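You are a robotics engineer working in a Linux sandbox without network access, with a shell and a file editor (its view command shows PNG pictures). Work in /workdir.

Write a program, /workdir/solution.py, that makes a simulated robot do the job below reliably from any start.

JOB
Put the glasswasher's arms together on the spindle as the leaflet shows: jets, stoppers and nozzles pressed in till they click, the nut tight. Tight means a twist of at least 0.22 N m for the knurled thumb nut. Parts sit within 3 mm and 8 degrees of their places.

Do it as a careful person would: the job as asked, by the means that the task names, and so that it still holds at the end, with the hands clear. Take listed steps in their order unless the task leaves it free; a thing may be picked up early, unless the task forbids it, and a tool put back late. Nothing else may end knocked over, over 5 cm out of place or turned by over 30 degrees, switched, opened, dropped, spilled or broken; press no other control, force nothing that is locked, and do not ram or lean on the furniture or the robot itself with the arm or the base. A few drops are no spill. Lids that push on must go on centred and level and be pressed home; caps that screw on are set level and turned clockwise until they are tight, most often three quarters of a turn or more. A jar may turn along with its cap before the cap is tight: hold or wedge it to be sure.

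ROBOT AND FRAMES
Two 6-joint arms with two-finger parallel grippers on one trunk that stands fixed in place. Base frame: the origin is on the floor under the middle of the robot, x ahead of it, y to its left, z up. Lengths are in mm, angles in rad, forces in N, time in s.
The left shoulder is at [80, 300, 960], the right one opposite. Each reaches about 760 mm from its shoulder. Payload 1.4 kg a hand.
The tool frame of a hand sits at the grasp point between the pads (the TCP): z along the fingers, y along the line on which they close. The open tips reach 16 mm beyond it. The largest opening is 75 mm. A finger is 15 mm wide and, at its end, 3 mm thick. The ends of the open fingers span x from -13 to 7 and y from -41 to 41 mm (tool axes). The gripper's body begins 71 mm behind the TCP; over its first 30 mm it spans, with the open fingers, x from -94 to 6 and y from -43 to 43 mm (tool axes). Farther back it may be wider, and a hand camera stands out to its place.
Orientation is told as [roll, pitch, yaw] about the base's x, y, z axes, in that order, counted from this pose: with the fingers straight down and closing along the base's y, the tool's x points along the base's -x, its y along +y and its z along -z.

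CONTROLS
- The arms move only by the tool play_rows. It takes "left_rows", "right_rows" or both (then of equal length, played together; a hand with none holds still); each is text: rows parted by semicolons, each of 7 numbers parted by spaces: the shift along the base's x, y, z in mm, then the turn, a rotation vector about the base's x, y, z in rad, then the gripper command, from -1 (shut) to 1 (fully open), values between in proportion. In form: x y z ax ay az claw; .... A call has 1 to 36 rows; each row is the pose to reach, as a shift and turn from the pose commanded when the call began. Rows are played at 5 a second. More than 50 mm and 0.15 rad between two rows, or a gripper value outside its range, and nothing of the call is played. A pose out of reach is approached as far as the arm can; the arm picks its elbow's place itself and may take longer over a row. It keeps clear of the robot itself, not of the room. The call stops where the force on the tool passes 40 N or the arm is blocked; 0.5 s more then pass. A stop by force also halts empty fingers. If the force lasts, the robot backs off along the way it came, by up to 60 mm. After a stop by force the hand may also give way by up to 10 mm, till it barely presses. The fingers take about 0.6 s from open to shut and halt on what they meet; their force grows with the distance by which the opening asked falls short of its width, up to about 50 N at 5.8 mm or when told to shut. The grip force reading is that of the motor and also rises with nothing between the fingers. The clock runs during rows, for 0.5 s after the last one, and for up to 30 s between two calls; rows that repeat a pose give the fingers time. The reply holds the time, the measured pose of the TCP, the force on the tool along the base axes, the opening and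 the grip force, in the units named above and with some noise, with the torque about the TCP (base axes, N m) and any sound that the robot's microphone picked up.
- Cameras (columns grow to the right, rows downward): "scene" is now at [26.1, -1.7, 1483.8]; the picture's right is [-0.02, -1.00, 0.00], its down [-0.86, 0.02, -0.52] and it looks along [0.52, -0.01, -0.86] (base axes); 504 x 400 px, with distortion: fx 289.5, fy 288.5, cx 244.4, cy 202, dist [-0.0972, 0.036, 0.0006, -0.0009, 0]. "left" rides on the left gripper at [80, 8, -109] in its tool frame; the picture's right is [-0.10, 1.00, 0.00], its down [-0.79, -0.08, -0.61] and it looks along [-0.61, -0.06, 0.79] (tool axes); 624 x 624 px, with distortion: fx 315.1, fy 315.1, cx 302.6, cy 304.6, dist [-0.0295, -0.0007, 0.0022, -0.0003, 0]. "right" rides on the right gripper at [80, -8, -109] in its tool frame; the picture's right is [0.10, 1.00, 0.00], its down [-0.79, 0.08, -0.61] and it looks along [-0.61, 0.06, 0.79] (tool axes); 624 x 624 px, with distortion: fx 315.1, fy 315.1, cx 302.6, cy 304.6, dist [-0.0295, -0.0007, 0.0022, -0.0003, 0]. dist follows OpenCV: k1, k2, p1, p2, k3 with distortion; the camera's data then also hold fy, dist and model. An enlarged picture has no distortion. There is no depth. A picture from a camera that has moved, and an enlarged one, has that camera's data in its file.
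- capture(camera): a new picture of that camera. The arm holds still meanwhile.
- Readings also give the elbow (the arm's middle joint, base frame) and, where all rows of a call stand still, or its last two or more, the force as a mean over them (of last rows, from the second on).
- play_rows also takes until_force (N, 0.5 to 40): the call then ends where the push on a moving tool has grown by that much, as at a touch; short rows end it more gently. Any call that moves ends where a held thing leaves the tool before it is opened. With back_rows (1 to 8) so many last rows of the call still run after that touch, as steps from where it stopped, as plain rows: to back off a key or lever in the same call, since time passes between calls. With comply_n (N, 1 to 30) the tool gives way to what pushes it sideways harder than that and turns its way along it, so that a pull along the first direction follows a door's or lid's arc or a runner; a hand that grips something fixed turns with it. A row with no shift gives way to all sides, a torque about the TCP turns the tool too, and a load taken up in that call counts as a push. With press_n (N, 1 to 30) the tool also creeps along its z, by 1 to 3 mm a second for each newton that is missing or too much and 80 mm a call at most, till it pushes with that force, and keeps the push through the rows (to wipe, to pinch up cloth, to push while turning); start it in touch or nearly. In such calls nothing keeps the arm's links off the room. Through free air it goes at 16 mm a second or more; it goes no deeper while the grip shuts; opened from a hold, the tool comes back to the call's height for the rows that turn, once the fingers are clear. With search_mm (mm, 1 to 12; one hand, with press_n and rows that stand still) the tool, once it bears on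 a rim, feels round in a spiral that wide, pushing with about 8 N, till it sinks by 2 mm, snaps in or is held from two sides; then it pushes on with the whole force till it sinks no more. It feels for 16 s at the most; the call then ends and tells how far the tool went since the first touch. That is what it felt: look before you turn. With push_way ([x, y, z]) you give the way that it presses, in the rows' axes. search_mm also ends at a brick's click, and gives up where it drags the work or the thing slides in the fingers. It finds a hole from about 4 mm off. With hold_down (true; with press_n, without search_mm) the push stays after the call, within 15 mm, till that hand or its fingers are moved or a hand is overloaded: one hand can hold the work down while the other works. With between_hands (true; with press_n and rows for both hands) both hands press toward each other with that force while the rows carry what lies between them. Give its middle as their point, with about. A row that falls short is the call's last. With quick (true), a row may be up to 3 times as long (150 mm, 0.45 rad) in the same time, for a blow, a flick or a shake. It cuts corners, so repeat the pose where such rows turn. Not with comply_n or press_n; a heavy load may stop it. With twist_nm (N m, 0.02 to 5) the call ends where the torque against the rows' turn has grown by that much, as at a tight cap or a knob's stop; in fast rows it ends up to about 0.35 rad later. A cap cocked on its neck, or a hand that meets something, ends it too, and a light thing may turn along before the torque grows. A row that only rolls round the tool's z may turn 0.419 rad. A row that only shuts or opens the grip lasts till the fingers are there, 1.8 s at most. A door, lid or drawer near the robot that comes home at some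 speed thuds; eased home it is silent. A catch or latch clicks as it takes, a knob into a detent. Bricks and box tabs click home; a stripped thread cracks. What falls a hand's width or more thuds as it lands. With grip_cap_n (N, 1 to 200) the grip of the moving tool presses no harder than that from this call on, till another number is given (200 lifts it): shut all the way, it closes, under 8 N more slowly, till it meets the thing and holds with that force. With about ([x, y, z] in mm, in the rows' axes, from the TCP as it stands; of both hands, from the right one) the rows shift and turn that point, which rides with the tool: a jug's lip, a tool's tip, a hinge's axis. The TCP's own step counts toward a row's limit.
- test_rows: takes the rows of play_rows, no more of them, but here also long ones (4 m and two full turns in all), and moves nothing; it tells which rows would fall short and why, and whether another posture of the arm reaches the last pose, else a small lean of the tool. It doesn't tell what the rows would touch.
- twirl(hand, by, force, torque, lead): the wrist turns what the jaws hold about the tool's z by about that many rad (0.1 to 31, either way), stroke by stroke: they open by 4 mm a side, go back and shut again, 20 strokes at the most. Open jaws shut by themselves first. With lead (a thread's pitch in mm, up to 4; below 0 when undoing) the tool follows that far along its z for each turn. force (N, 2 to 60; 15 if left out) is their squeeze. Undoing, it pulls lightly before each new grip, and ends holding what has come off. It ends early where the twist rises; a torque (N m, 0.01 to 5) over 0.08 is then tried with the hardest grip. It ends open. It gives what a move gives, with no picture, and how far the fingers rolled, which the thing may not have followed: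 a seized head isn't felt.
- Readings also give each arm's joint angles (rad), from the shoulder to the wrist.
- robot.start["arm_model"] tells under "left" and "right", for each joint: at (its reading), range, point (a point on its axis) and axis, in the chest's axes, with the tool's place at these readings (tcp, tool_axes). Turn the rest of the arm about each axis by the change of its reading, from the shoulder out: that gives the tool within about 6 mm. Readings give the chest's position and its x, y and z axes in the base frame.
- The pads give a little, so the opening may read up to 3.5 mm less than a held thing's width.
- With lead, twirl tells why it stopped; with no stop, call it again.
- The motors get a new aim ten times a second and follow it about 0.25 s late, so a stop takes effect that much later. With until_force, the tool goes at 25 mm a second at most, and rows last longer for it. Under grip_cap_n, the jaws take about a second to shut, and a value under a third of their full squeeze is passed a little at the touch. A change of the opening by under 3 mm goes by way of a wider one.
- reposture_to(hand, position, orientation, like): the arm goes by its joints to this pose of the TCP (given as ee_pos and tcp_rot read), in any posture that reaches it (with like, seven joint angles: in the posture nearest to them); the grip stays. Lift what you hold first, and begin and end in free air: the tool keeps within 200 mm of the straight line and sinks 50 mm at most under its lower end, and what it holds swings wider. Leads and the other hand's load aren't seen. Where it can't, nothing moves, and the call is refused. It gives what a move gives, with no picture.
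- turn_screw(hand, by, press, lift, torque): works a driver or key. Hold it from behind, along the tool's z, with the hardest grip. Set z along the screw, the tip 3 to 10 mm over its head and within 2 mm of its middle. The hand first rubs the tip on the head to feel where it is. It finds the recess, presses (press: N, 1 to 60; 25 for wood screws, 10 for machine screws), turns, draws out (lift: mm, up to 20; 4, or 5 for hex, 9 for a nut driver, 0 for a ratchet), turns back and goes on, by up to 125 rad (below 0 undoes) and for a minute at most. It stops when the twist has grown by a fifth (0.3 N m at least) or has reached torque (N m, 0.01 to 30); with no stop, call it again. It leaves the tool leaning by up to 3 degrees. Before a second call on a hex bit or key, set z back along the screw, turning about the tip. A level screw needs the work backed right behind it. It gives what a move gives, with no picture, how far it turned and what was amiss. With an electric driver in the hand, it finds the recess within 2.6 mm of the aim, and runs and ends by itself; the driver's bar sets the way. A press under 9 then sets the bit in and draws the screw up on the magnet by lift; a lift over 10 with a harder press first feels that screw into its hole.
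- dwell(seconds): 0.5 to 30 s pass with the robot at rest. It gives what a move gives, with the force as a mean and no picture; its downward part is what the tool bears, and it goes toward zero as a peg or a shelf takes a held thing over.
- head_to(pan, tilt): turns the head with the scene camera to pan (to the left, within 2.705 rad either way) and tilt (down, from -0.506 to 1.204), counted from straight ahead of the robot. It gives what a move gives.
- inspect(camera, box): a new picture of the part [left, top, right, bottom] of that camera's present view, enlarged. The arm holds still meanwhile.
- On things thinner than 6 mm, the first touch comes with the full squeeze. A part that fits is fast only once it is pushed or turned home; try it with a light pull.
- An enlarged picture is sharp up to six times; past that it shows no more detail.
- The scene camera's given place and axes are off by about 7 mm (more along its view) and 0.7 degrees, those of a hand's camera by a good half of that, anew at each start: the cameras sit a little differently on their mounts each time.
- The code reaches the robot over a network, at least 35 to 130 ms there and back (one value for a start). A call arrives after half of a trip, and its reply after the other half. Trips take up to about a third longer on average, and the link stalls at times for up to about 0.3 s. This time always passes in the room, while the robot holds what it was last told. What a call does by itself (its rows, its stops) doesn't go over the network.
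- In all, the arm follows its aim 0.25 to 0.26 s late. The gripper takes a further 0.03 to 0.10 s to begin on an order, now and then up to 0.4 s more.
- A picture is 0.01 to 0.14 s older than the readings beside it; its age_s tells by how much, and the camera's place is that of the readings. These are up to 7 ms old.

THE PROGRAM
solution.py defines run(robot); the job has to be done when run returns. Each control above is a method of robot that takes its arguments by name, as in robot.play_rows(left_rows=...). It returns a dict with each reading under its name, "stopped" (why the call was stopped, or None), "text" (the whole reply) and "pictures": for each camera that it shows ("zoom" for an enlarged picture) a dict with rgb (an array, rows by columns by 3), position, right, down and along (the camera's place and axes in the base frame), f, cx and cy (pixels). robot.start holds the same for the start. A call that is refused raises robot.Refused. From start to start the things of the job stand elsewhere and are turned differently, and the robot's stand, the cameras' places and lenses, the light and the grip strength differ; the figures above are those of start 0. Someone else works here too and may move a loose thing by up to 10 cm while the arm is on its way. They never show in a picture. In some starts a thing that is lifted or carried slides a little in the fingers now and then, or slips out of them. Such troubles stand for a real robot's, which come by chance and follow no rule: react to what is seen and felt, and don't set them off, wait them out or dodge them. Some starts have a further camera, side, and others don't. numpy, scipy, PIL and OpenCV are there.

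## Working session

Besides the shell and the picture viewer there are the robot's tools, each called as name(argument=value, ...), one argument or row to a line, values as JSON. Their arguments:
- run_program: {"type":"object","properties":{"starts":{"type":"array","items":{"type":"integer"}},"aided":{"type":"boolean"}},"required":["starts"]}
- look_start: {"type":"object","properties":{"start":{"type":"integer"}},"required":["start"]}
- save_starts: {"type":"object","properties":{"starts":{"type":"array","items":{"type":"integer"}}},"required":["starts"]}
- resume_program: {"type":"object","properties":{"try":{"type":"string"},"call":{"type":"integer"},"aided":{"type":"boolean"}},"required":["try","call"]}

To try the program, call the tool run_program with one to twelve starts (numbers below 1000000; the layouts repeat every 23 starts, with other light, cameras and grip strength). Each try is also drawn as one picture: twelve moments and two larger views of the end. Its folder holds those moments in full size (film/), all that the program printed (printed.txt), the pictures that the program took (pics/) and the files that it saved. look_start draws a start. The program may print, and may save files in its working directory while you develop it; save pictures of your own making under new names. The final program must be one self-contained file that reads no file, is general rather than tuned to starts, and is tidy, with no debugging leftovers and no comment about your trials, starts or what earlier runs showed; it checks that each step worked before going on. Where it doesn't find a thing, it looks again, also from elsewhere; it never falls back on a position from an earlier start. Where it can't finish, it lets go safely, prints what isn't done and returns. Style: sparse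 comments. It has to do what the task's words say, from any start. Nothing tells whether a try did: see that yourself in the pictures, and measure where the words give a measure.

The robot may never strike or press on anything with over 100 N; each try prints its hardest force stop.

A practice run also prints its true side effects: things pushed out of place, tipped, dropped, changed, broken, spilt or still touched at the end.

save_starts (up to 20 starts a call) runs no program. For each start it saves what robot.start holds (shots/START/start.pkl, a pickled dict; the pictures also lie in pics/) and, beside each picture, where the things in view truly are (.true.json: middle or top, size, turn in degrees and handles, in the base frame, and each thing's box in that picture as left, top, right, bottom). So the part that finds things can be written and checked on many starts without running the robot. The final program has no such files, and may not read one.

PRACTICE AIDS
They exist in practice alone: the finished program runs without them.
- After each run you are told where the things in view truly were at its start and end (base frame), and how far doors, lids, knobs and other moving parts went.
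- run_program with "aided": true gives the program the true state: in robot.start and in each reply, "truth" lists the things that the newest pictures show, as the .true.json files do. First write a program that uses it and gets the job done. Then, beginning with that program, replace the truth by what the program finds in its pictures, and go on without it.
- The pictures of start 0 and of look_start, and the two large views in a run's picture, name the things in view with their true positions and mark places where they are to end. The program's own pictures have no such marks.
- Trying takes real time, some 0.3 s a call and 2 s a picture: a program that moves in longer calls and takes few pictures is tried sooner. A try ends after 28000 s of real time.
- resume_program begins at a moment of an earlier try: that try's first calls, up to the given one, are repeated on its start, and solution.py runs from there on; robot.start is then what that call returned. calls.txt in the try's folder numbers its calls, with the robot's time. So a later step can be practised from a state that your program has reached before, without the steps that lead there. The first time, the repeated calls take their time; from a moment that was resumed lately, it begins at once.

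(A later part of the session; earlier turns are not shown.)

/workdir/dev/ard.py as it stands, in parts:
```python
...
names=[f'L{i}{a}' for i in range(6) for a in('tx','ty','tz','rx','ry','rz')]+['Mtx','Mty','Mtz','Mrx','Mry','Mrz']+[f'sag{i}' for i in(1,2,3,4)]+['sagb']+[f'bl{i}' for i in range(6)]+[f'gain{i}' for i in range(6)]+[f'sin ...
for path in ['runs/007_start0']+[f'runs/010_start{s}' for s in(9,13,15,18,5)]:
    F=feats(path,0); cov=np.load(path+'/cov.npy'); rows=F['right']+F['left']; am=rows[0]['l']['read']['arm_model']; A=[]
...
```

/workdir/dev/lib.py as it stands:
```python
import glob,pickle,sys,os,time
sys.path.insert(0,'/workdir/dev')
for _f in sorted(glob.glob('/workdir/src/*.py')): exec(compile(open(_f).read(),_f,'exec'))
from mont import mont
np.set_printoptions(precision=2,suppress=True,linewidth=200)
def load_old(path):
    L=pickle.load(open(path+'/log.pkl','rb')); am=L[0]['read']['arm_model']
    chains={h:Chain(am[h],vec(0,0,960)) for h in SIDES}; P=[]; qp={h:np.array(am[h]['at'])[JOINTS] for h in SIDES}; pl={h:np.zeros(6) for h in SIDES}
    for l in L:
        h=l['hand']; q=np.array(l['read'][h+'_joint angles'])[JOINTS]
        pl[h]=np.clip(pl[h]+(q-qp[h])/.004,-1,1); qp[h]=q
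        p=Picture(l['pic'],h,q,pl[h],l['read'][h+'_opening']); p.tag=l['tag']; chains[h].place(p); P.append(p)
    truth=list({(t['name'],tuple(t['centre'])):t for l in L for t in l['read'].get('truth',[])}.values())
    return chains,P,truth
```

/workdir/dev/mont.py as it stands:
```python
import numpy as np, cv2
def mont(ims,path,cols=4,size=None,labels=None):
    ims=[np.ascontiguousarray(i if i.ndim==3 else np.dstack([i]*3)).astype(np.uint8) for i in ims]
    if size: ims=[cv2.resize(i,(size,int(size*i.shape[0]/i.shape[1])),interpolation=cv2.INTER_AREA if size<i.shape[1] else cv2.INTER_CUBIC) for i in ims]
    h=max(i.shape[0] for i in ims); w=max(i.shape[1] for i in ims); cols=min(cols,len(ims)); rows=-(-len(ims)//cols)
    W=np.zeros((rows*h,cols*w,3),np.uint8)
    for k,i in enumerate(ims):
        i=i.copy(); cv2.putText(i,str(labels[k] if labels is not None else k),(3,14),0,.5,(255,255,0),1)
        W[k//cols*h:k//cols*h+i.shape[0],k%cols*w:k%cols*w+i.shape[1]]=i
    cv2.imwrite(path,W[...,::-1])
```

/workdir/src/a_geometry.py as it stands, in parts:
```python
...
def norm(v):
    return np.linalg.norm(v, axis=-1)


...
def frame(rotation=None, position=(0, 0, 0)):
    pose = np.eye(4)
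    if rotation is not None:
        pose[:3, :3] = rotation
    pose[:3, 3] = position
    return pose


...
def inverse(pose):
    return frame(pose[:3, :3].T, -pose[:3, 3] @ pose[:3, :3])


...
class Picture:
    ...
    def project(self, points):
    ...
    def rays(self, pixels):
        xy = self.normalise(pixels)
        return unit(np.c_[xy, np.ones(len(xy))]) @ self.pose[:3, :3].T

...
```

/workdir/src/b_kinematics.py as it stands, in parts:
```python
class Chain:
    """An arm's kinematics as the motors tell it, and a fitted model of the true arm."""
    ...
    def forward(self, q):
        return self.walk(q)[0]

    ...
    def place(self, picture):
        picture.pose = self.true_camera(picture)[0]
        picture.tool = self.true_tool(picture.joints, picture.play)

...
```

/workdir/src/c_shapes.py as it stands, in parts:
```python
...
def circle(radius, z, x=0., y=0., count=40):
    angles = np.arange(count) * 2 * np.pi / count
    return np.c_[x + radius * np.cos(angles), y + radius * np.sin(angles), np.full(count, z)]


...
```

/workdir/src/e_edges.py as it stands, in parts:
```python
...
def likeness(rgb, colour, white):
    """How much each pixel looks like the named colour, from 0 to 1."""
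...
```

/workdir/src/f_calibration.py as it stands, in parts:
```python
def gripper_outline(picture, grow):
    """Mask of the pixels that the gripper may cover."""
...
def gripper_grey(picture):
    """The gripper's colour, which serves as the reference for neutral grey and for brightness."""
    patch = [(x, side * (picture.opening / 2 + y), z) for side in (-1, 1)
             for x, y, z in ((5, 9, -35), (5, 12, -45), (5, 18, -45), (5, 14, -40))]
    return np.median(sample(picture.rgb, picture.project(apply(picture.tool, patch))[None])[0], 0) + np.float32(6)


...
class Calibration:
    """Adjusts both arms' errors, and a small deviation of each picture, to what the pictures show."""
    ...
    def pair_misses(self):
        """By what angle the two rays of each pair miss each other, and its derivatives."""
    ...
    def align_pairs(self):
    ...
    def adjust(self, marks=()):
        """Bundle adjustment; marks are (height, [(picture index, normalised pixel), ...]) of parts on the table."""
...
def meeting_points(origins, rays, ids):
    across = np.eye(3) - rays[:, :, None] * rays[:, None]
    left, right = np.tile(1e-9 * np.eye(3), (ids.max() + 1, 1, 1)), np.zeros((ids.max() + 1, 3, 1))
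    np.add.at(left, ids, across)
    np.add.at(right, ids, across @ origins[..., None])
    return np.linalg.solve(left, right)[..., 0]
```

View /workdir/pics/m.png

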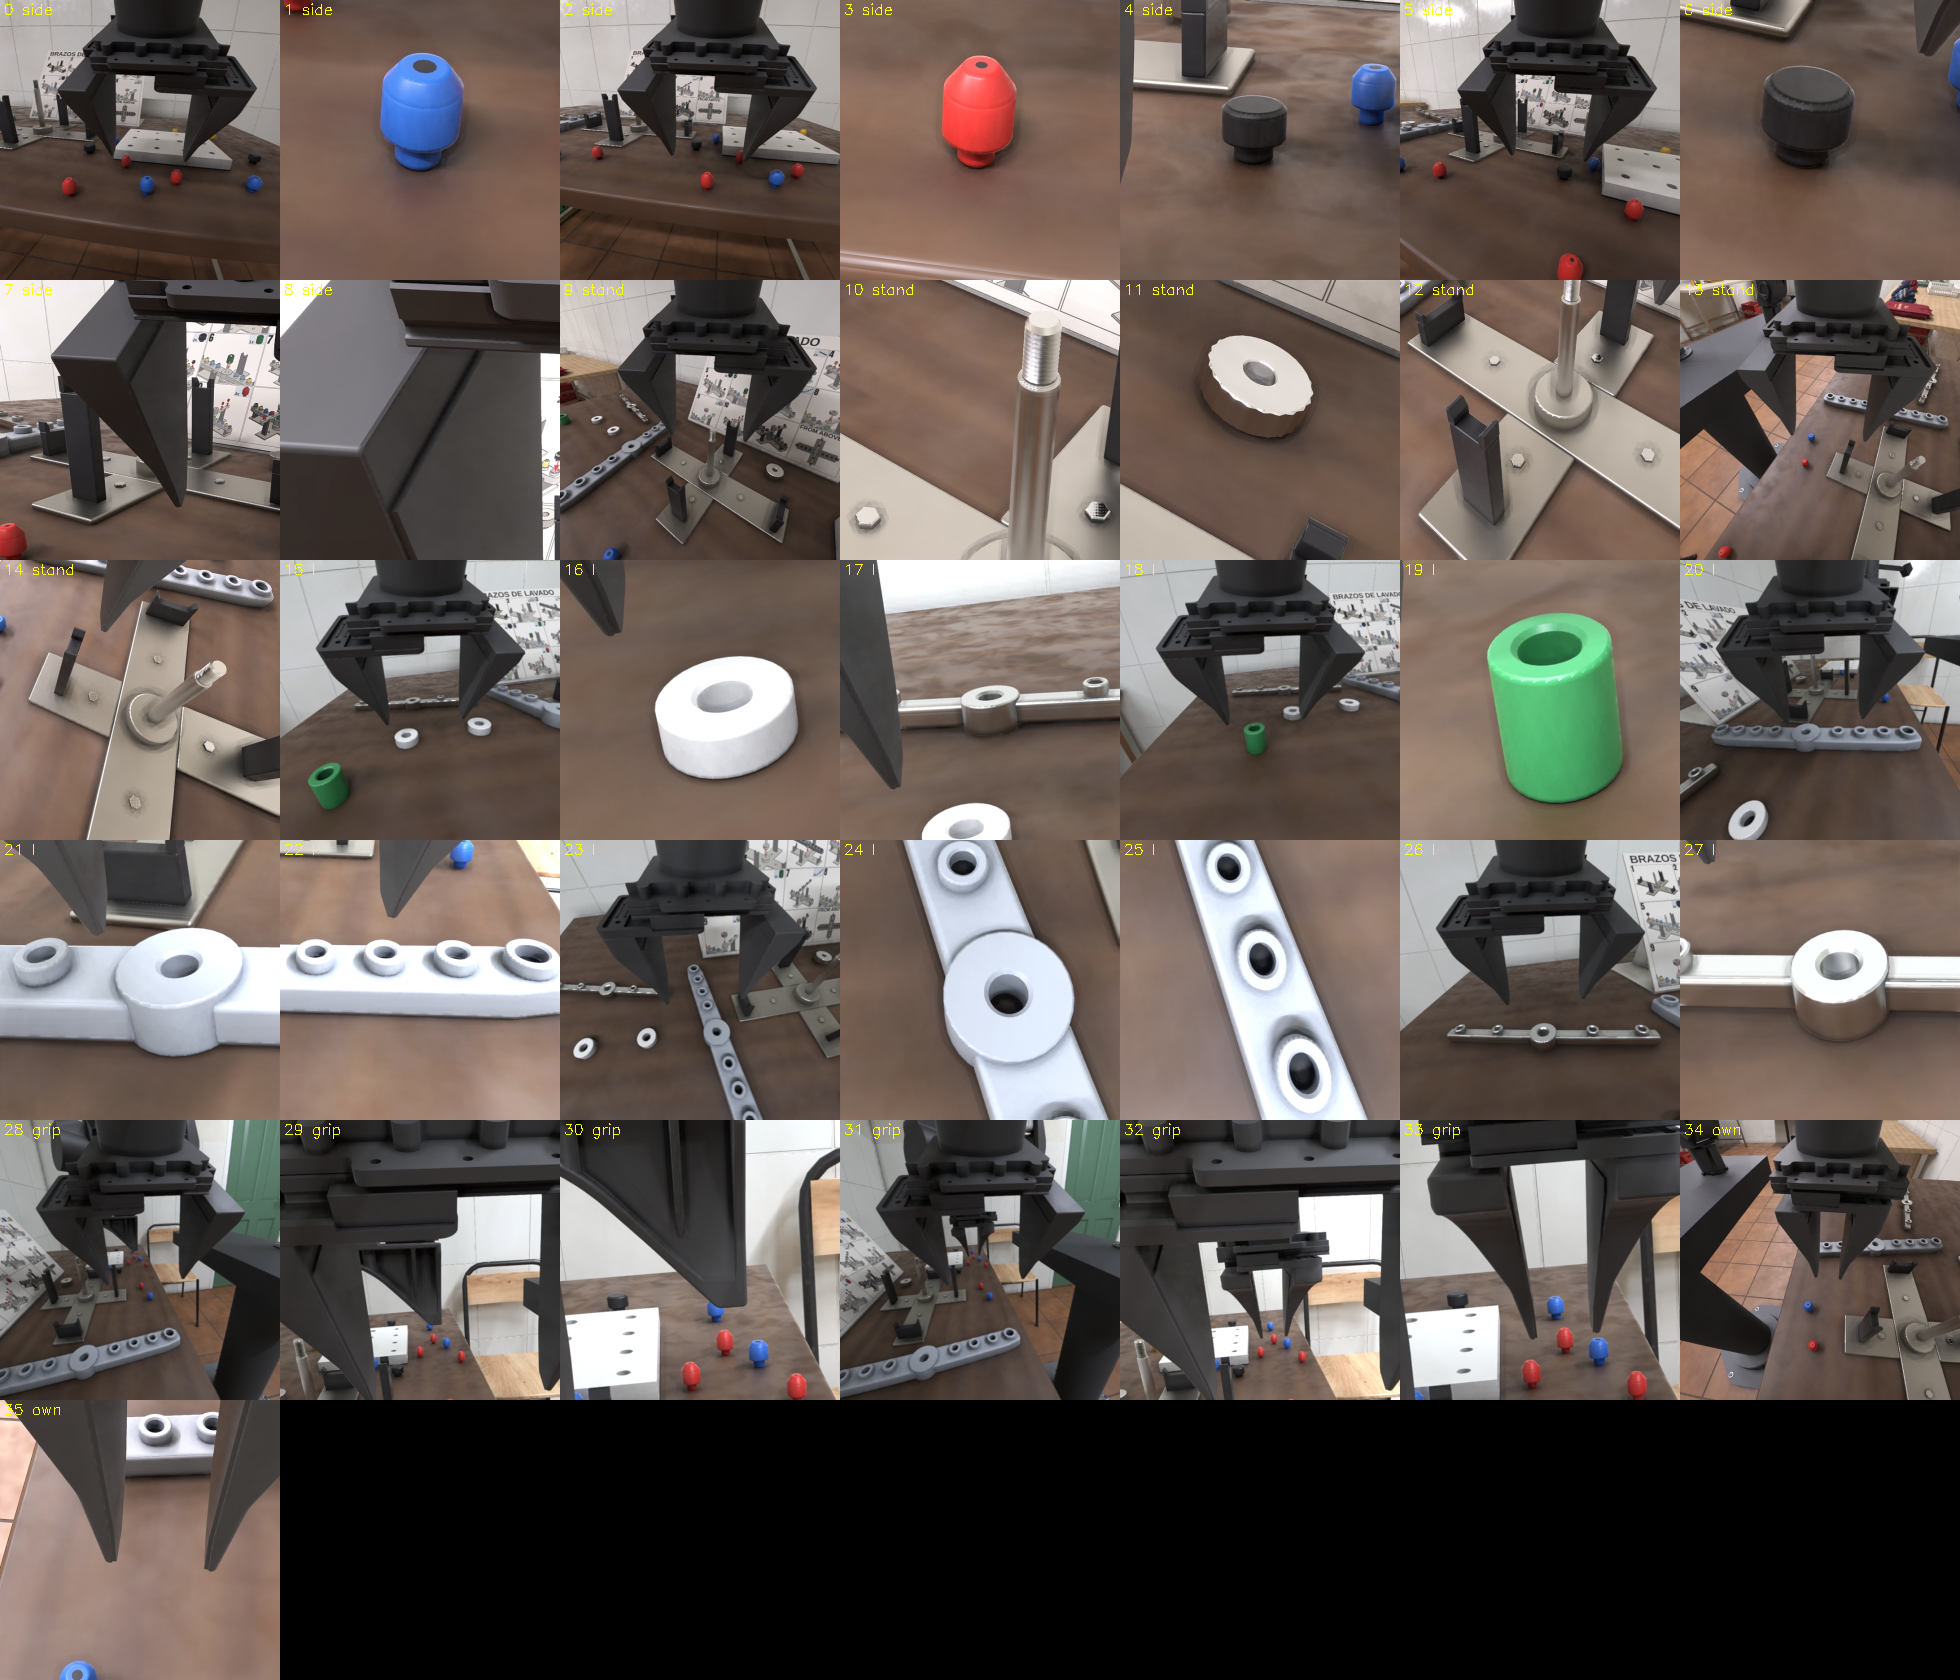

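```bash
cd /workdir; cat > dev/t_cal.py <<'E'
exec(open('/workdir/dev/lib.py').read())
def blobs(p):
    out=[]; p.white=gripper_grey(p); g=gripper_outline(p,6)
    for c in('blue','red','yellow','green'):
        m=(likeness(p.rgb,c,p.white)>.5).astype(np.uint8)
        n,lab,st,ce=cv2.connectedComponentsWithStats(m)
        for k in range(1,n):
            x,y,w,h,a=st[k]
            if a<40 or x<2 or y<2 or x+w>622 or y+h>622 or g[lab==k].any(): continue
            out.append((c,ce[k]))
    return out
for s in sys.argv[1:]:
    chains,P,truth=load_old(f'runs/010_start{s}')
    S=[p for p in P if p.tag=='survey']; T=[p for p in P if p.tag=='test']
    t=time.process_time(); c=Calibration(chains,S); c.align_pairs(); X=c.adjust(); print(s,'cpu',time.process_time()-t,len(X),'pairs',len(c.pairs), 'inl',(np.abs(c.pair_misses()[0])<.003).mean())
    for h in chains: print(h,((chains[h].errors-Chain.MEAN)/Chain.SPREAD).round(1)[[0,1,2,3,4,5,10,16,22,27,35,36,37,38,39,40,41]])
    print('own',np.abs(c.state[104:].reshape(-1,6)/c.DEVIATION).max(1).round(1))
    tab=X[(np.abs(X[:,2]-740)<15)&(X[:,0]>300)&(X[:,0]<700)]; print('table',len(tab),np.median(tab[:,2]))
    for p in T: chains[p.side].place(p)
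    for name,Q in(('survey',S),('test',T)):
      B=[(p,b) for p in Q for b in blobs(p)]
      for t in truth:
        c=t['name'].split()[0].replace('spacer','green')
        if c not in('blue','red','yellow','green'): continue
        o=[];r=[]
        for p,(cc,px) in B:
            if cc==c:
                ray=p.rays([px])[0]
                if norm(np.cross(ray,t['centre']-p.eye))<30: o.append(p.eye); r.append(ray)
        if len(o)>2:
            o,r=np.array(o),np.array(r); x=meeting_points(o,r,np.zeros(len(o),int))[0]
            print(name,c,t['centre'],x-t['centre'],len(o),np.median(norm(np.cross(r,x-o))).round(2))
E
python3 dev/t_cal.py 5 15
```

```text
5 cpu 12.748940138999998 271 pairs 7569 inl 0.295151274937244
right [ 0.8  0.5 -0.2 -0.  -0.1 -0.   0.4 -0.2  1.  -0.1  2.   0.4 -1.1 -0.1 -0.3  1.1  0.1]
left [-0.8 -0.5  0.1 -0.   0.1 -0.3 -0.7  0.3 -0.6  0.  -1.   1.2  1.5 -0.7  0.1 -0.9 -0.2]
own [1.2 1.2 1.  1.1 2.  0.6 0.8 0.9 0.7 1.5 0.8 1.1 1.4 1.1 0.6 0.8 2.3 0.4 0.7 1.3 0.7 0.6 0.8 1.4]
table 26 749.3698624344058
survey green [642.0, 196.0, 755.0] [-3.41 -0.56  3.2 ] 8 0.61
survey yellow [600.0, -525.0, 751.0] [-2.44 -1.57  2.68] 7 0.76
survey blue [369.0, -144.0, 751.0] [-2.77 -0.8   3.59] 6 0.21
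survey blue [479.0, -241.0, 753.0] [-3.48 -1.83  3.13] 10 0.37
survey blue [541.0, -672.0, 751.0] [-3.17 -1.33  4.83] 4 0.47
survey blue [603.0, -576.0, 751.0] [-3.47 -1.07  5.08] 7 0.39
survey yellow [282.0, -316.0, 751.0] [-2.89 -1.43  1.79] 6 0.87
survey red [461.0, -378.0, 751.0] [-2.35 -0.61  3.2 ] 8 0.39
survey red [599.0, -441.0, 751.0] [-2.5  -1.41  3.08] 7 0.32
test green [642.0, 196.0, 755.0] [-3.58 -0.9   3.17] 9 1.09
test yellow [600.0, -525.0, 751.0] [-1.97 -1.12  2.98] 9 1.0
test blue [369.0, -144.0, 751.0] [-3.27 -0.57  4.83] 4 0.44
test blue [479.0, -241.0, 753.0] [-2.34 -0.39  2.6 ] 7 1.59
test blue [541.0, -672.0, 751.0] [-4.33  0.51  5.92] 8 0.99
test blue [603.0, -576.0, 751.0] [-1.95 -1.57  3.87] 9 0.93
test yellow [282.0, -316.0, 751.0] [-1.95 -1.01  0.81] 3 1.57
test red [420.0, -675.0, 751.0] [-3.16  0.33  4.29] 5 0.67
test red [461.0, -378.0, 751.0] [-2.31 -0.14  3.25] 14 1.08
test red [599.0, -441.0, 751.0] [-2.23 -1.63  3.47] 9 0.85
15 cpu 12.991265108 402 pairs 10071 inl 0.333631218349717
right [-1.1  0.2  0.   0.1  1.   0.6 -0.3  0.  -2.2 -0.  -0.3 -1.7 -0.3  0.4  1.1 -0.8  0.1]
left [ 1.1 -0.2  0.  -0.1 -1.  -0.2  0.7  0.6 -0.1  1.1 -0.9  1.  -0.9 -0.9  0.7 -0.9  0.3]
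own [2.6 1.7 1.2 1.5 3.5 0.6 1.3 2.7 1.6 2.  1.2 0.9 1.9 1.3 1.4 1.3 2.5 0.3 1.1 2.1 1.  0.9 0.8 1.1]
table 30 746.9733968930727
survey green [471.0, 491.0, 755.0] [8.91 4.33 4.38] 6 0.72
survey yellow [529.0, -115.0, 748.0] [10.45  3.86  1.81] 9 0.53
survey blue [606.0, -76.0, 751.0] [10.46  4.84  3.21] 13 0.62
survey blue [447.0, -124.0, 751.0] [11.34  4.65  2.6 ] 7 0.4
survey blue [622.0, -341.0, 751.0] [12.31  5.05  2.21] 13 0.72
survey blue [519.0, 120.0, 753.0] [10.38  4.33  2.29] 9 0.49
survey yellow [383.0, -197.0, 751.0] [11.71  4.43  0.93] 8 0.79
survey red [648.0, 105.0, 751.0] [10.29  5.14  1.98] 10 0.24
survey red [497.0, -102.0, 751.0] [11.19  4.77  1.37] 10 0.17
survey red [648.0, -193.0, 751.0] [11.34  5.22  1.61] 9 0.45
survey red [395.0, -128.0, 751.0] [11.48  4.44  1.15] 6 0.39
test green [471.0, 491.0, 755.0] [9.21 4.55 3.4 ] 9 1.24
test yellow [529.0, -115.0, 748.0] [7.33 3.91 1.82] 8 3.35
test blue [606.0, -76.0, 751.0] [7.38 3.63 3.02] 9 3.43
test blue [447.0, -124.0, 751.0] [10.63  5.06  3.32] 6 1.31
test blue [622.0, -341.0, 751.0] [6.31 5.85 4.37] 7 6.07
test blue [519.0, 120.0, 753.0] [9.74 3.05 1.61] 5 1.37
test yellow [383.0, -197.0, 751.0] [12.09  4.18  0.53] 4 0.74
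test red [648.0, 105.0, 751.0] [10.44  5.85  1.85] 5 0.9
test red [497.0, -102.0, 751.0] [5.71 3.   4.38] 5 5.71
test red [648.0, -193.0, 751.0] [10.97  5.    1.38] 5 1.28
test red [395.0, -128.0, 751.0] [11.17  4.18  1.26] 5 0.84
```

```bash
cd /workdir; cat > /tmp/a.py <<'E'
exec(open('/workdir/dev/lib.py').read())
chains,P,truth=load_old('runs/010_start15')
S=[p for p in P if p.tag=='survey']
c=Calibration(chains,S); c.align_pairs(); X=c.adjust()
C,R,_,sd=pickle.load(open('runs/010_start15/ba.pkl','rb'))
print(c.state[104:].reshape(-1,6)*[1,1,1,57,57,57])
for i,p in enumerate(P):
    chains[p.side].place(p)
    print(i,p.side,p.tag,p.joints,gap(p.pose,frame(R[i],C[i]))*[1,1,1,57,57,57],sd[i,:3])
E
python3 /tmp/a.py; cat runs/010_start15/out.txt | head -32
```

```text
[[ 0.44  0.09  0.09 -0.04  0.05 -0.23]
 [-0.77 -0.23 -0.24 -0.1   0.15  0.03]
 [-0.13  0.02  0.02  0.1  -0.01 -0.03]
 [ 0.34 -0.62  0.12 -0.06 -0.03 -0.14]
 [ 0.47  1.74  0.66  0.22 -0.03  0.26]
 [ 0.05  0.19  0.22 -0.02 -0.05  0.04]
 [ 0.    0.22  0.36  0.11  0.06 -0.02]
 [-0.18 -0.13 -0.4  -0.04 -0.01  0.24]
 [ 0.11 -0.33 -0.15 -0.03 -0.05 -0.14]
 [-0.29 -1.   -0.17 -0.02  0.03 -0.08]
 [ 0.23  0.19 -0.4   0.    0.04  0.1 ]
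 [-0.3  -0.12 -0.12  0.05 -0.08 -0.01]
 [ 0.1   0.04 -0.3  -0.13  0.03 -0.17]
 [-0.26  0.4   0.19  0.08  0.11  0.12]
 [ 0.13 -0.14  0.69 -0.02  0.06 -0.04]
 [ 0.05  0.49 -0.33  0.05 -0.06  0.11]
 [ 0.1  -1.2   0.27 -0.22 -0.01 -0.19]
 [-0.09 -0.02  0.02 -0.    0.03  0.02]
 [-0.15  0.09 -0.03 -0.02 -0.02  0.1 ]
 [-0.28 -0.22  0.12  0.06 -0.04 -0.19]
 [ 0.31  0.49  0.17  0.06  0.02  0.09]
 [-0.1   0.35 -0.21  0.07 -0.04  0.08]
 [-0.03 -0.05 -0.41 -0.02  0.04  0.  ]
 [ 0.24 -0.23 -0.17 -0.01 -0.1   0.05]]
0 right survey [-0.09  0.18  1.59  1.39  1.58 -0.07] [11.89  2.5   0.75  0.18 -0.07  0.47] [0.69 0.44 0.67]
1 right survey [-0.62  0.41  1.38  1.38  1.58 -0.17] [13.84  1.81  1.77  0.26 -0.07  0.28] [0.82 0.8  0.83]
2 right survey [-0.57  0.65  1.1   1.22  1.73  0.7 ] [ 17.19   9.73 -14.18  -0.98   0.83   0.4 ] [2.34 1.56 0.81]
3 right survey [-0.4   0.65  1.1   1.04  1.5  -0.19] [12.18  2.73 -2.77  0.38 -0.28  0.48] [0.68 0.62 0.9 ]
4 right survey [-0.07  0.49  1.35  0.94  1.5  -0.16] [11.05  1.7   0.1  -0.1  -0.04 -0.07] [0.55 0.34 0.5 ]
5 right survey [-0.34  0.61  1.33  1.23  1.07 -1.64] [13.04  2.59 -0.9   0.26 -0.06  0.28] [0.53 0.37 0.55]
6 right survey [ 0.22  0.23  1.89  1.04  1.72 -1.53] [12.12  4.62  0.94 -0.1  -0.06  0.26] [0.76 0.41 0.6 ]
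7 right survey [0.11 0.5  1.38 1.23 1.67 1.22] [12.55  3.61  2.13  0.1   0.12 -0.02] [0.58 0.43 0.47]
8 right survey [ 0.27  0.5   1.35  0.9   1.51 -0.12] [11.53  3.78  1.68  0.15  0.08  0.37] [0.51 0.31 0.44]
9 right survey [ 0.41  0.55  1.32  0.9   1.22 -0.72] [11.84  4.57  1.38  0.16 -0.04  0.32] [0.48 0.27 0.37]
10 right survey [0.64 0.49 1.42 1.   1.82 0.85] [ 9.96  3.79  1.27  0.1  -0.16  0.03] [0.48 0.4  0.57]
11 right survey [0.59 0.41 1.43 1.3  1.58 0.25] [11.4   2.99  1.26  0.07  0.04  0.23] [0.59 0.38 0.61]
12 right test [-0.01  0.82  0.91  1.42  1.58  0.18] [14.48  5.35  1.47  0.2  -0.05  0.33] [0.55 0.37 0.52]
13 right test [ 0.14  0.81  0.93  1.24  1.31 -0.98] [12.79  4.55  0.46  0.15  0.05  0.25] [0.5  0.28 0.35]
14 right test [-0.01  0.63  1.26  1.23  1.52 -1.01] [12.61  3.83  1.03 -0.02  0.1   0.09] [0.57 0.36 0.52]
15 right test [-0.26  1.01  0.68  1.25  1.35 -0.89] [  8.57   6.11 -13.83   1.28   3.37   0.49] [0.57 0.37 0.51]
16 right test [-0.56  0.09  2.18  0.55  1.29 -0.66] [26.82 -8.96 12.74 -1.97 -3.2   0.07] [0.52 0.63 0.9 ]
17 right test [-0.49  0.1   2.08  0.7   1.89  0.89] [12.89  5.41 -5.4  -0.29  0.26  0.18] [1.38 0.97 1.6 ]
18 right test [-0.12  0.66  1.15  1.    1.85  0.7 ] [18.06  7.67 -1.5  -0.53  0.28  0.01] [1.05 1.63 1.72]
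19 right test [-0.37  0.61  1.6   0.61  1.63  0.12] [ 30.44  14.35 -25.85   3.44  -2.18  -2.05] [ 9.69 16.16 13.26]
20 right test [-0.44  0.38  1.76  0.79  1.92  1.03] [11.54  5.91 -8.18 -0.36  0.2   0.1 ] [1.75 0.97 1.39]
21 right test [-0.48  0.52  1.75  0.58  1.65  0.23] [ 38.87  14.9  -38.18   2.31  -2.65  -1.31] [3.34 4.49 3.14]
22 right test [-0.51  0.83  0.93  1.34  1.61  1.01] [12.92  7.01 -8.87 -0.4   0.44  0.2 ] [2.38 1.91 1.93]
23 right test [-0.29  0.84  0.95  1.35  1.58 -0.42] [14.31  2.69  0.61  0.09 -0.25  0.32] [0.6  0.42 0.65]
24 right test [-0.46  0.66  1.47  1.    1.64  1.13] [12.17  4.58 -7.08 -0.46  0.25  0.18] [2.13 1.24 1.78]
25 right test [-0.39  0.67  1.41  0.8   2.02  0.94] [ 4.26 19.68 -1.37 -1.14 -0.48  1.13] [31.79 20.08 37.48]
26 right test [-0.12  0.12  1.95  0.91  1.62  0.19] [11.46  3.39  0.45  0.21 -0.01  0.24] [0.52 0.42 0.69]
27 right test [-0.25  0.15  2.18  0.39  1.97  0.72] [ 5.04  5.87 -4.84 -0.43 -0.71  0.17] [2.95 1.45 2.73]
28 left survey [-0.1   0.15  1.63  1.38  1.57 -0.12] [ 9.59  3.44  2.17  0.21 -0.07  0.33] [0.7  0.48 0.64]
29 left survey [-0.62  0.4   1.38  1.38  1.58 -0.17] [10.12  2.39  1.8   0.02 -0.12  0.09] [0.75 0.57 0.72]
30 left survey [-0.57  0.64  1.1   1.22  1.73  0.71] [11.75  3.41  0.05  0.2   0.04  0.3 ] [0.68 0.44 0.74]
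31 left survey [-0.4   0.64  1.1   1.04  1.5  -0.19] [ 9.23  3.13  2.02  0.07 -0.09  0.07] [0.61 0.47 0.69]
32 left survey [-0.08  0.5   1.34  0.95  1.5  -0.16] [ 8.99  4.83  1.44  0.37 -0.15  0.39] [0.56 0.38 0.5 ]
33 left survey [-0.34  0.61  1.33  1.23  1.07 -1.64] [ 7.99  4.56  2.47  0.04 -0.23  0.2 ] [0.67 0.55 0.78]
34 left survey [ 0.22  0.23  1.9   1.04  1.72 -1.53] [ 8.58  3.14  1.16  0.19 -0.34  0.09] [1.01 0.58 0.72]
35 left survey [0.12 0.5  1.38 1.22 1.66 1.22] [10.81  3.12  1.21  0.19 -0.04  0.43] [0.58 0.39 0.41]
36 left survey [ 0.27  0.49  1.35  0.89  1.51 -0.13] [ 9.54  3.24  1.76  0.09 -0.09  0.08] [0.54 0.38 0.46]
37 left survey [ 0.41  0.55  1.32  0.89  1.22 -0.72] [ 9.81  3.84  1.79  0.06 -0.09  0.08] [0.5  0.33 0.4 ]
38 left survey [0.64 0.49 1.42 1.   1.83 0.85] [10.15  2.27  1.35  0.22 -0.17  0.31] [0.48 0.38 0.55]
39 left survey [0.59 0.42 1.42 1.3  1.58 0.25] [9.62 3.7  2.02 0.11 0.06 0.15] [0.61 0.47 0.56]
40 left test [0.93 0.51 1.42 1.07 2.   1.21] [10.41  1.53  0.24  0.18 -0.24  0.44] [0.46 0.39 0.67]
41 left test [0.3  0.54 1.38 1.04 1.72 0.58] [ 9.63  2.02  1.61  0.01  0.05 -0.26] [0.5  0.37 0.45]
42 left test [-0.26  0.41  1.61  1.18  1.53  0.7 ] [ 9.21  1.99  2.04  0.01  0.09 -0.03] [0.6  0.44 0.53]
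43 left test [-0.61  0.34  2.02  0.68  1.76  0.97] [ 9.82  2.83  1.8   0.23 -0.14  0.12] [0.83 0.57 0.76]
44 left test [-0.26  0.35  2.02  0.71  1.65  1.21] [ 9.96  3.98  0.67 -0.    0.12  0.34] [0.44 0.38 0.48]
45 left test [-0.27  0.98  0.98  0.73  1.69  0.27] [ 9.48  4.24  2.45  0.23 -0.09  0.45] [0.47 0.42 0.69]
46 left test [-0.45  0.33  1.81  0.72  1.85  0.76] [10.68  3.72  0.81  0.09  0.03  0.36] [0.57 0.41 0.56]
47 left test [-0.08  0.7   1.38  0.65  1.58  0.01] [ 9.59  4.04  2.53  0.12 -0.06  0.25] [0.41 0.33 0.44]
48 left test [-0.08  0.97  0.56  1.36  1.45 -0.55] [8.04 4.8  1.46 0.04 0.   0.39] [0.63 0.41 0.55]
49 left test [-0.43  0.78  1.14  0.93  1.66  0.25] [10.47  4.51  1.01  0.09 -0.28  0.16] [0.64 0.71 1.16]
50 left test [-0.55  0.49  1.81  0.79  1.51 -0.7 ] [ 8.89  3.92  1.5   0.09 -0.29  0.06] [0.56 0.43 0.68]
51 left test [-0.27  0.83  1.22  0.89  1.51 -0.26] [ 8.67  5.36  1.94  0.26 -0.03  0.49] [0.44 0.38 0.57]
52 left test [-0.43  0.92  0.97  1.12  1.46 -0.85] [ 9.13  3.75  2.08 -0.   -0.09 -0.08] [0.55 0.48 0.68]
53 left test [-0.3   0.42  1.76  0.69  1.25 -0.83] [10.07  4.2   1.69  0.12 -0.42  0.01] [0.49 0.39 0.59]
54 left test [-0.09  0.51  1.52  0.63  1.7   0.24] [ 9.71  3.08  0.84  0.19 -0.03  0.37] [0.45 0.36 0.49]
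55 left test [-0.06  0.88  1.11  1.03  1.46 -0.86] [ 9.13  3.29  2.9   0.17 -0.13 -0.01] [0.51 0.39 0.58]
left [-1.   -0.9   2.21] [0.11 0.69 0.52] None []
right [-1.   0.2 -0.9] [-0.5   1.32 -1.2 ] None []
right [-6.5  2.4  0.8] [-0.07  1.05 -0.55] None []
right [-8.3  4.4  2.7] [1.24 0.64 1.3 ] None []
right [-2.59 -2.3  -3.7 ] [ 0.27  1.41 -1.52] None []
right [-1.2  3.  -6.4] [0.62 1.38 1.08] None []
right [-2.7 -0.8  2.2] [-1.4   0.23 -1.06] None []
right [-0.1  2.4 -3.5] [0.96 1.61 0.55] None []
right [-2.4  0.   2. ] [-0.69 -0.65  1.66] None []
right [-7.9 -5.6 -7. ] [-0.75  2.2  -1.7 ] None []
right [-5.4 -7.6  2.1] [-1.28  0.92 -1.65] None []
right [ 5.4  3.9 -6.2] [0.67 0.42 1.16] None []
right [ 4.2  3.5 -4.7] [-0.55 -0.5  -0.81] None []
right [ 0.99 -2.41  5.96] [-0.63 -1.2  -0.92] None []
right [-1.36 -4.66 -4.44] [-1.01  1.04 -1.58] None []
right [ 4.95  3.98 -7.28] [ 0.93  0.22 -0.56] None []
right [-4.23 -3.28  8.52] [-1.35  0.34  0.62] None []
right [-7.26  4.58 -7.03] [0.01 2.5  0.68] None []
right [-2.02  1.96 -1.95] [ 0.7  -0.27  1.19] None []
right [-0.55 -1.86  2.44] [-0.23 -1.02 -1.01] None []
right [-5.95 -0.06 -8.79] [ 0.12  2.23 -1.65] None []
right [ 7.41  1.84 -4.34] [ 0.61 -0.6   1.81] None []
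right [-0.53  1.51  7.05] [-0.78  0.1  -0.96] None []
right [-0.75 -0.17  3.21] [-1.34 -0.68  1.67] None []
right [-1.   -2.04 -1.61] [-0.59  0.49 -1.38] None []
right [-1.57  4.73 -6.65] [1.54 1.2  1.51] None []
right [-10.26   7.17 -18.66] [ 2.68  2.52 -0.79] None []
right [ 7.4  -3.65 -1.21] [-0.87 -0.51 -1.51] None []
right [2.   4.43 6.07] [ 0.65 -0.03  1.8 ] None []
right [-1.9  0.6 -1.6] [-0.69  0.12 -0.97] None []
left [-6.8 -0.1  0. ] [-0.16  0.69 -1.2 ] None []
left [-6.6 -2.9  1.6] [-0.29  0.75  0.5 ] None []
```

```bash
cd /workdir; cat > /tmp/a.py <<'E'
exec(open('/workdir/dev/lib.py').read())
chains,P,truth=load_old('runs/010_start15')
L=pickle.load(open('runs/010_start15/log.pkl','rb'))
m0=inverse(chains['right'].forward(P[0].joints))@P[0].read
for i,p in enumerate(P[:28]):
    m=inverse(chains[p.side].forward(p.joints))@p.read
    print(i,gap(m,m0)*[1,1,1,57,57,57],L[i]['pic'].get('age_s'),L[i]['read']['right_ft_force'],L[i]['read']['right_ee_pos'], L[i]['read']['right_elbow'])
mont([P[i].rgb[::-1,::-1] for i in (13,14,15,16,17,26)],'pics/m.png',cols=3,size=500)
E
python3 /tmp/a.py
```

```text
0 [0. 0. 0. 0. 0. 0.] 0.103 [2.2, 0.0, 1.7] [329.0, -329.8, 989.1] [125.9, -305.4, 1219.8]
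1 [ 0.02 -0.01 -0.29 -0.02  0.1   0.2 ] 0.074 [-3.2, 2.6, -2.2] [323.5, -497.6, 970.8] [161.6, -372.0, 1202.6]
2 [-0.74 -0.14  0.04 -0.14 -0.05  0.43] 0.079 [-5.1, 2.3, -1.2] [431.7, -535.6, 942.7] [210.0, -397.0, 1169.7]
3 [ 0.11 -0.7  -0.3  -0.16  0.14 -0.03] 0.095 [2.9, -1.2, 0.7] [497.4, -482.3, 946.3] [223.5, -368.0, 1168.3]
4 [-0.2   0.25  0.36 -0.04  0.06  0.3 ] 0.079 [4.6, -0.2, 0.3] [498.8, -327.0, 943.6] [202.3, -313.0, 1194.2]
5 [-0.98  0.84  0.24 -0.17  0.02  0.04] 0.095 [-4.4, 1.9, -1.0] [467.3, -400.8, 902.2] [222.3, -357.2, 1176.1]
6 [-1.07  0.41 -0.43  0.01  0.24  0.23] 0.1 [2.7, 0.3, 0.6] [379.9, -297.6, 906.5] [139.0, -278.0, 1215.5]
7 [ 0.01  0.03 -0.16 -0.08  0.1   0.35] 0.098 [-3.4, 0.2, -1.8] [447.6, -230.0, 932.0] [207.0, -282.8, 1192.7]
8 [-0.24  0.1   0.06 -0.09  0.14 -0.01] 0.102 [-3.5, -1.2, -1.8] [492.1, -175.6, 943.0] [200.6, -259.8, 1193.6]
9 [-1.21  0.47  0.3  -0.16  0.06  0.02] 0.107 [-4.8, -2.2, -1.0] [474.6, -87.6, 932.1] [206.4, -236.0, 1182.9]
10 [-0.39  0.4  -0.03  0.02 -0.02  0.59] 0.097 [3.6, 2.3, 0.2] [405.4, -56.1, 923.8] [178.2, -213.8, 1191.4]
11 [-0.01  0.37 -0.01 -0.18  0.18  0.03] 0.079 [2.1, 1.4, 0.9] [334.2, -106.5, 955.3] [165.0, -230.3, 1203.1]
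12 [-0.18  0.15 -0.42 -0.09  0.01  0.15] 0.106 [-2.8, -1.1, -0.8] [480.8, -298.8, 920.1] [271.9, -302.6, 1139.6]
13 [-0.49  0.23  0.42 -0.14  0.12  0.05] 0.087 [4.2, 0.5, 1.7] [532.2, -225.7, 913.8] [269.1, -269.2, 1142.0]
14 [-0.81  1.03  0.31 -0.13  0.14  0.22] 0.104 [3.9, 0.0, 0.8] [467.4, -333.8, 911.6] [235.5, -301.9, 1174.4]
15 [-1.33 -0.11 -1.29  0.18 -0.19  0.28] 0.084 [-4.5, 0.5, -0.6] [559.1, -426.5, 886.4] [295.5, -358.8, 1102.7]
16 [ 1.61  1.6   0.71 -0.22  0.28  0.31] 0.089 [1.1, -0.9, -1.3] [335.5, -450.9, 872.3] [94.4, -322.0, 1222.8]
17 [-0.86  0.04  0.04  0.04 -0.08  0.46] 0.083 [-2.2, 0.5, -1.6] [328.9, -466.8, 890.2] [101.0, -321.7, 1222.1]
18 [-0.2  -0.47 -0.18 -0.03  0.08  0.08] 0.101 [-4.3, 1.0, -1.1] [535.5, -378.0, 929.3] [239.3, -321.5, 1166.7]
19 [-0.79 -0.8   0.28 -0.28 -0.16  0.03] 0.095 [3.8, -1.3, -0.2] [465.4, -460.4, 834.2] [219.0, -364.7, 1179.5]
20 [-0.33 -0.33  0.27 -0.01  0.03  0.35] 0.104 [2.9, -1.1, 0.0] [400.9, -485.1, 881.7] [168.1, -349.7, 1201.7]
21 [-0.51 -0.95 -0.19 -0.17  0.07  0.06] 0.089 [-0.5, 0.3, 1.5] [417.1, -488.4, 834.6] [193.8, -367.1, 1188.4]
22 [-0.29 -0.31 -0.38 -0.01  0.15  0.4 ] 0.104 [-5.6, 3.2, -1.5] [470.5, -494.3, 907.5] [247.9, -404.9, 1136.1]
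23 [-0.05 -0.3  -0.08 -0.06  0.04  0.1 ] 0.085 [2.6, -0.5, 1.0] [465.9, -439.8, 901.8] [269.9, -359.9, 1134.0]
24 [-0.51  0.11  0.41 -0.08 -0.03  0.45] 0.086 [3.5, -2.0, 0.6] [435.0, -454.8, 845.9] [221.5, -383.9, 1169.3]
25 [-0.49 -1.05  0.34 -0.   -0.02  0.11] 0.097 [-1.0, -0.8, -1.1] [475.4, -511.2, 861.1] [233.3, -371.6, 1168.8]
26 [ 0.08 -0.33 -0.   -0.08  0.02  0.16] 0.079 [2.0, -0.4, 0.0] [351.5, -335.0, 915.2] [109.0, -306.6, 1223.1]
27 [-0.72 -0.31  0.79 -0.   -0.14  0.45] 0.108 [0.2, 0.4, 1.7] [388.0, -421.6, 863.9] [119.2, -314.0, 1220.6]
```

View /workdir/pics/m.png

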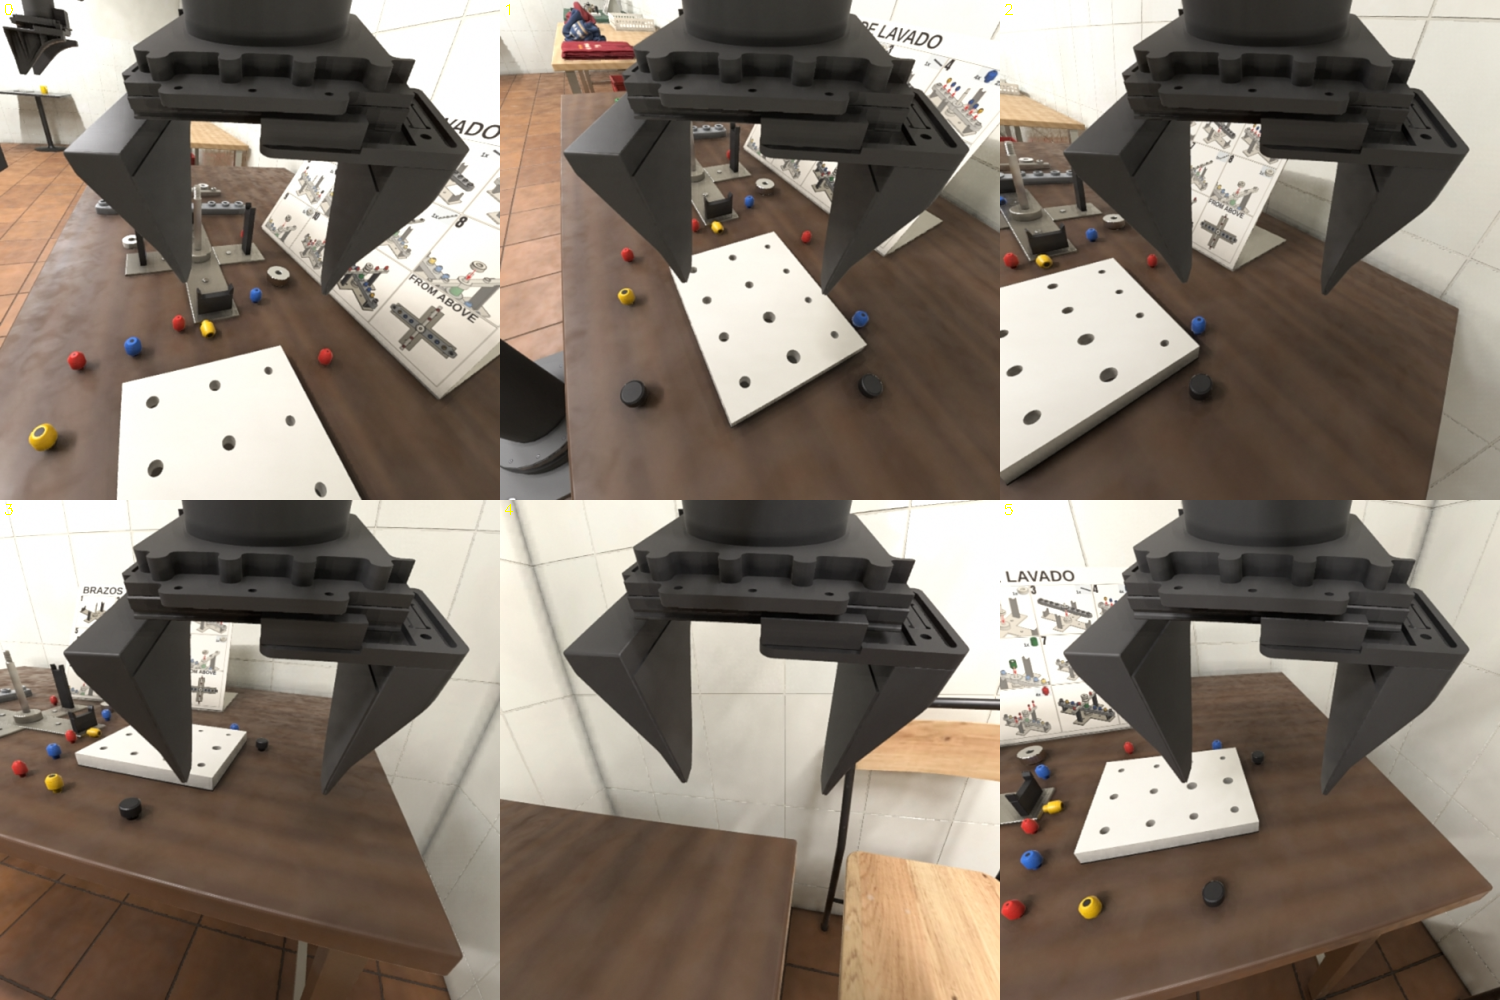

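```bash
cd /workdir; cat > /tmp/a.py <<'E'
exec(open('/workdir/dev/lib.py').read())
chains,P,truth=load_old('runs/010_start15')
S=[p for p in P if p.tag=='survey']
c=Calibration(chains,S); c.align_pairs(); X=c.adjust()
ims=[]
for i in (13,14,15,16,26,23):
    p=P[i]; chains[p.side].place(p); im=p.rgb.copy()
    for t in truth:
        u=p.project(np.array(t['centre'])+[11,4.7,1.5])
        cv2.circle(im,tuple(u.round().astype(int)),3,(0,255,0),1)
    ims.append(im[::-1,::-1])
mont(ims,'pics/m.png',cols=3)
E
python3 /tmp/a.py
```

```text
(no output)
```

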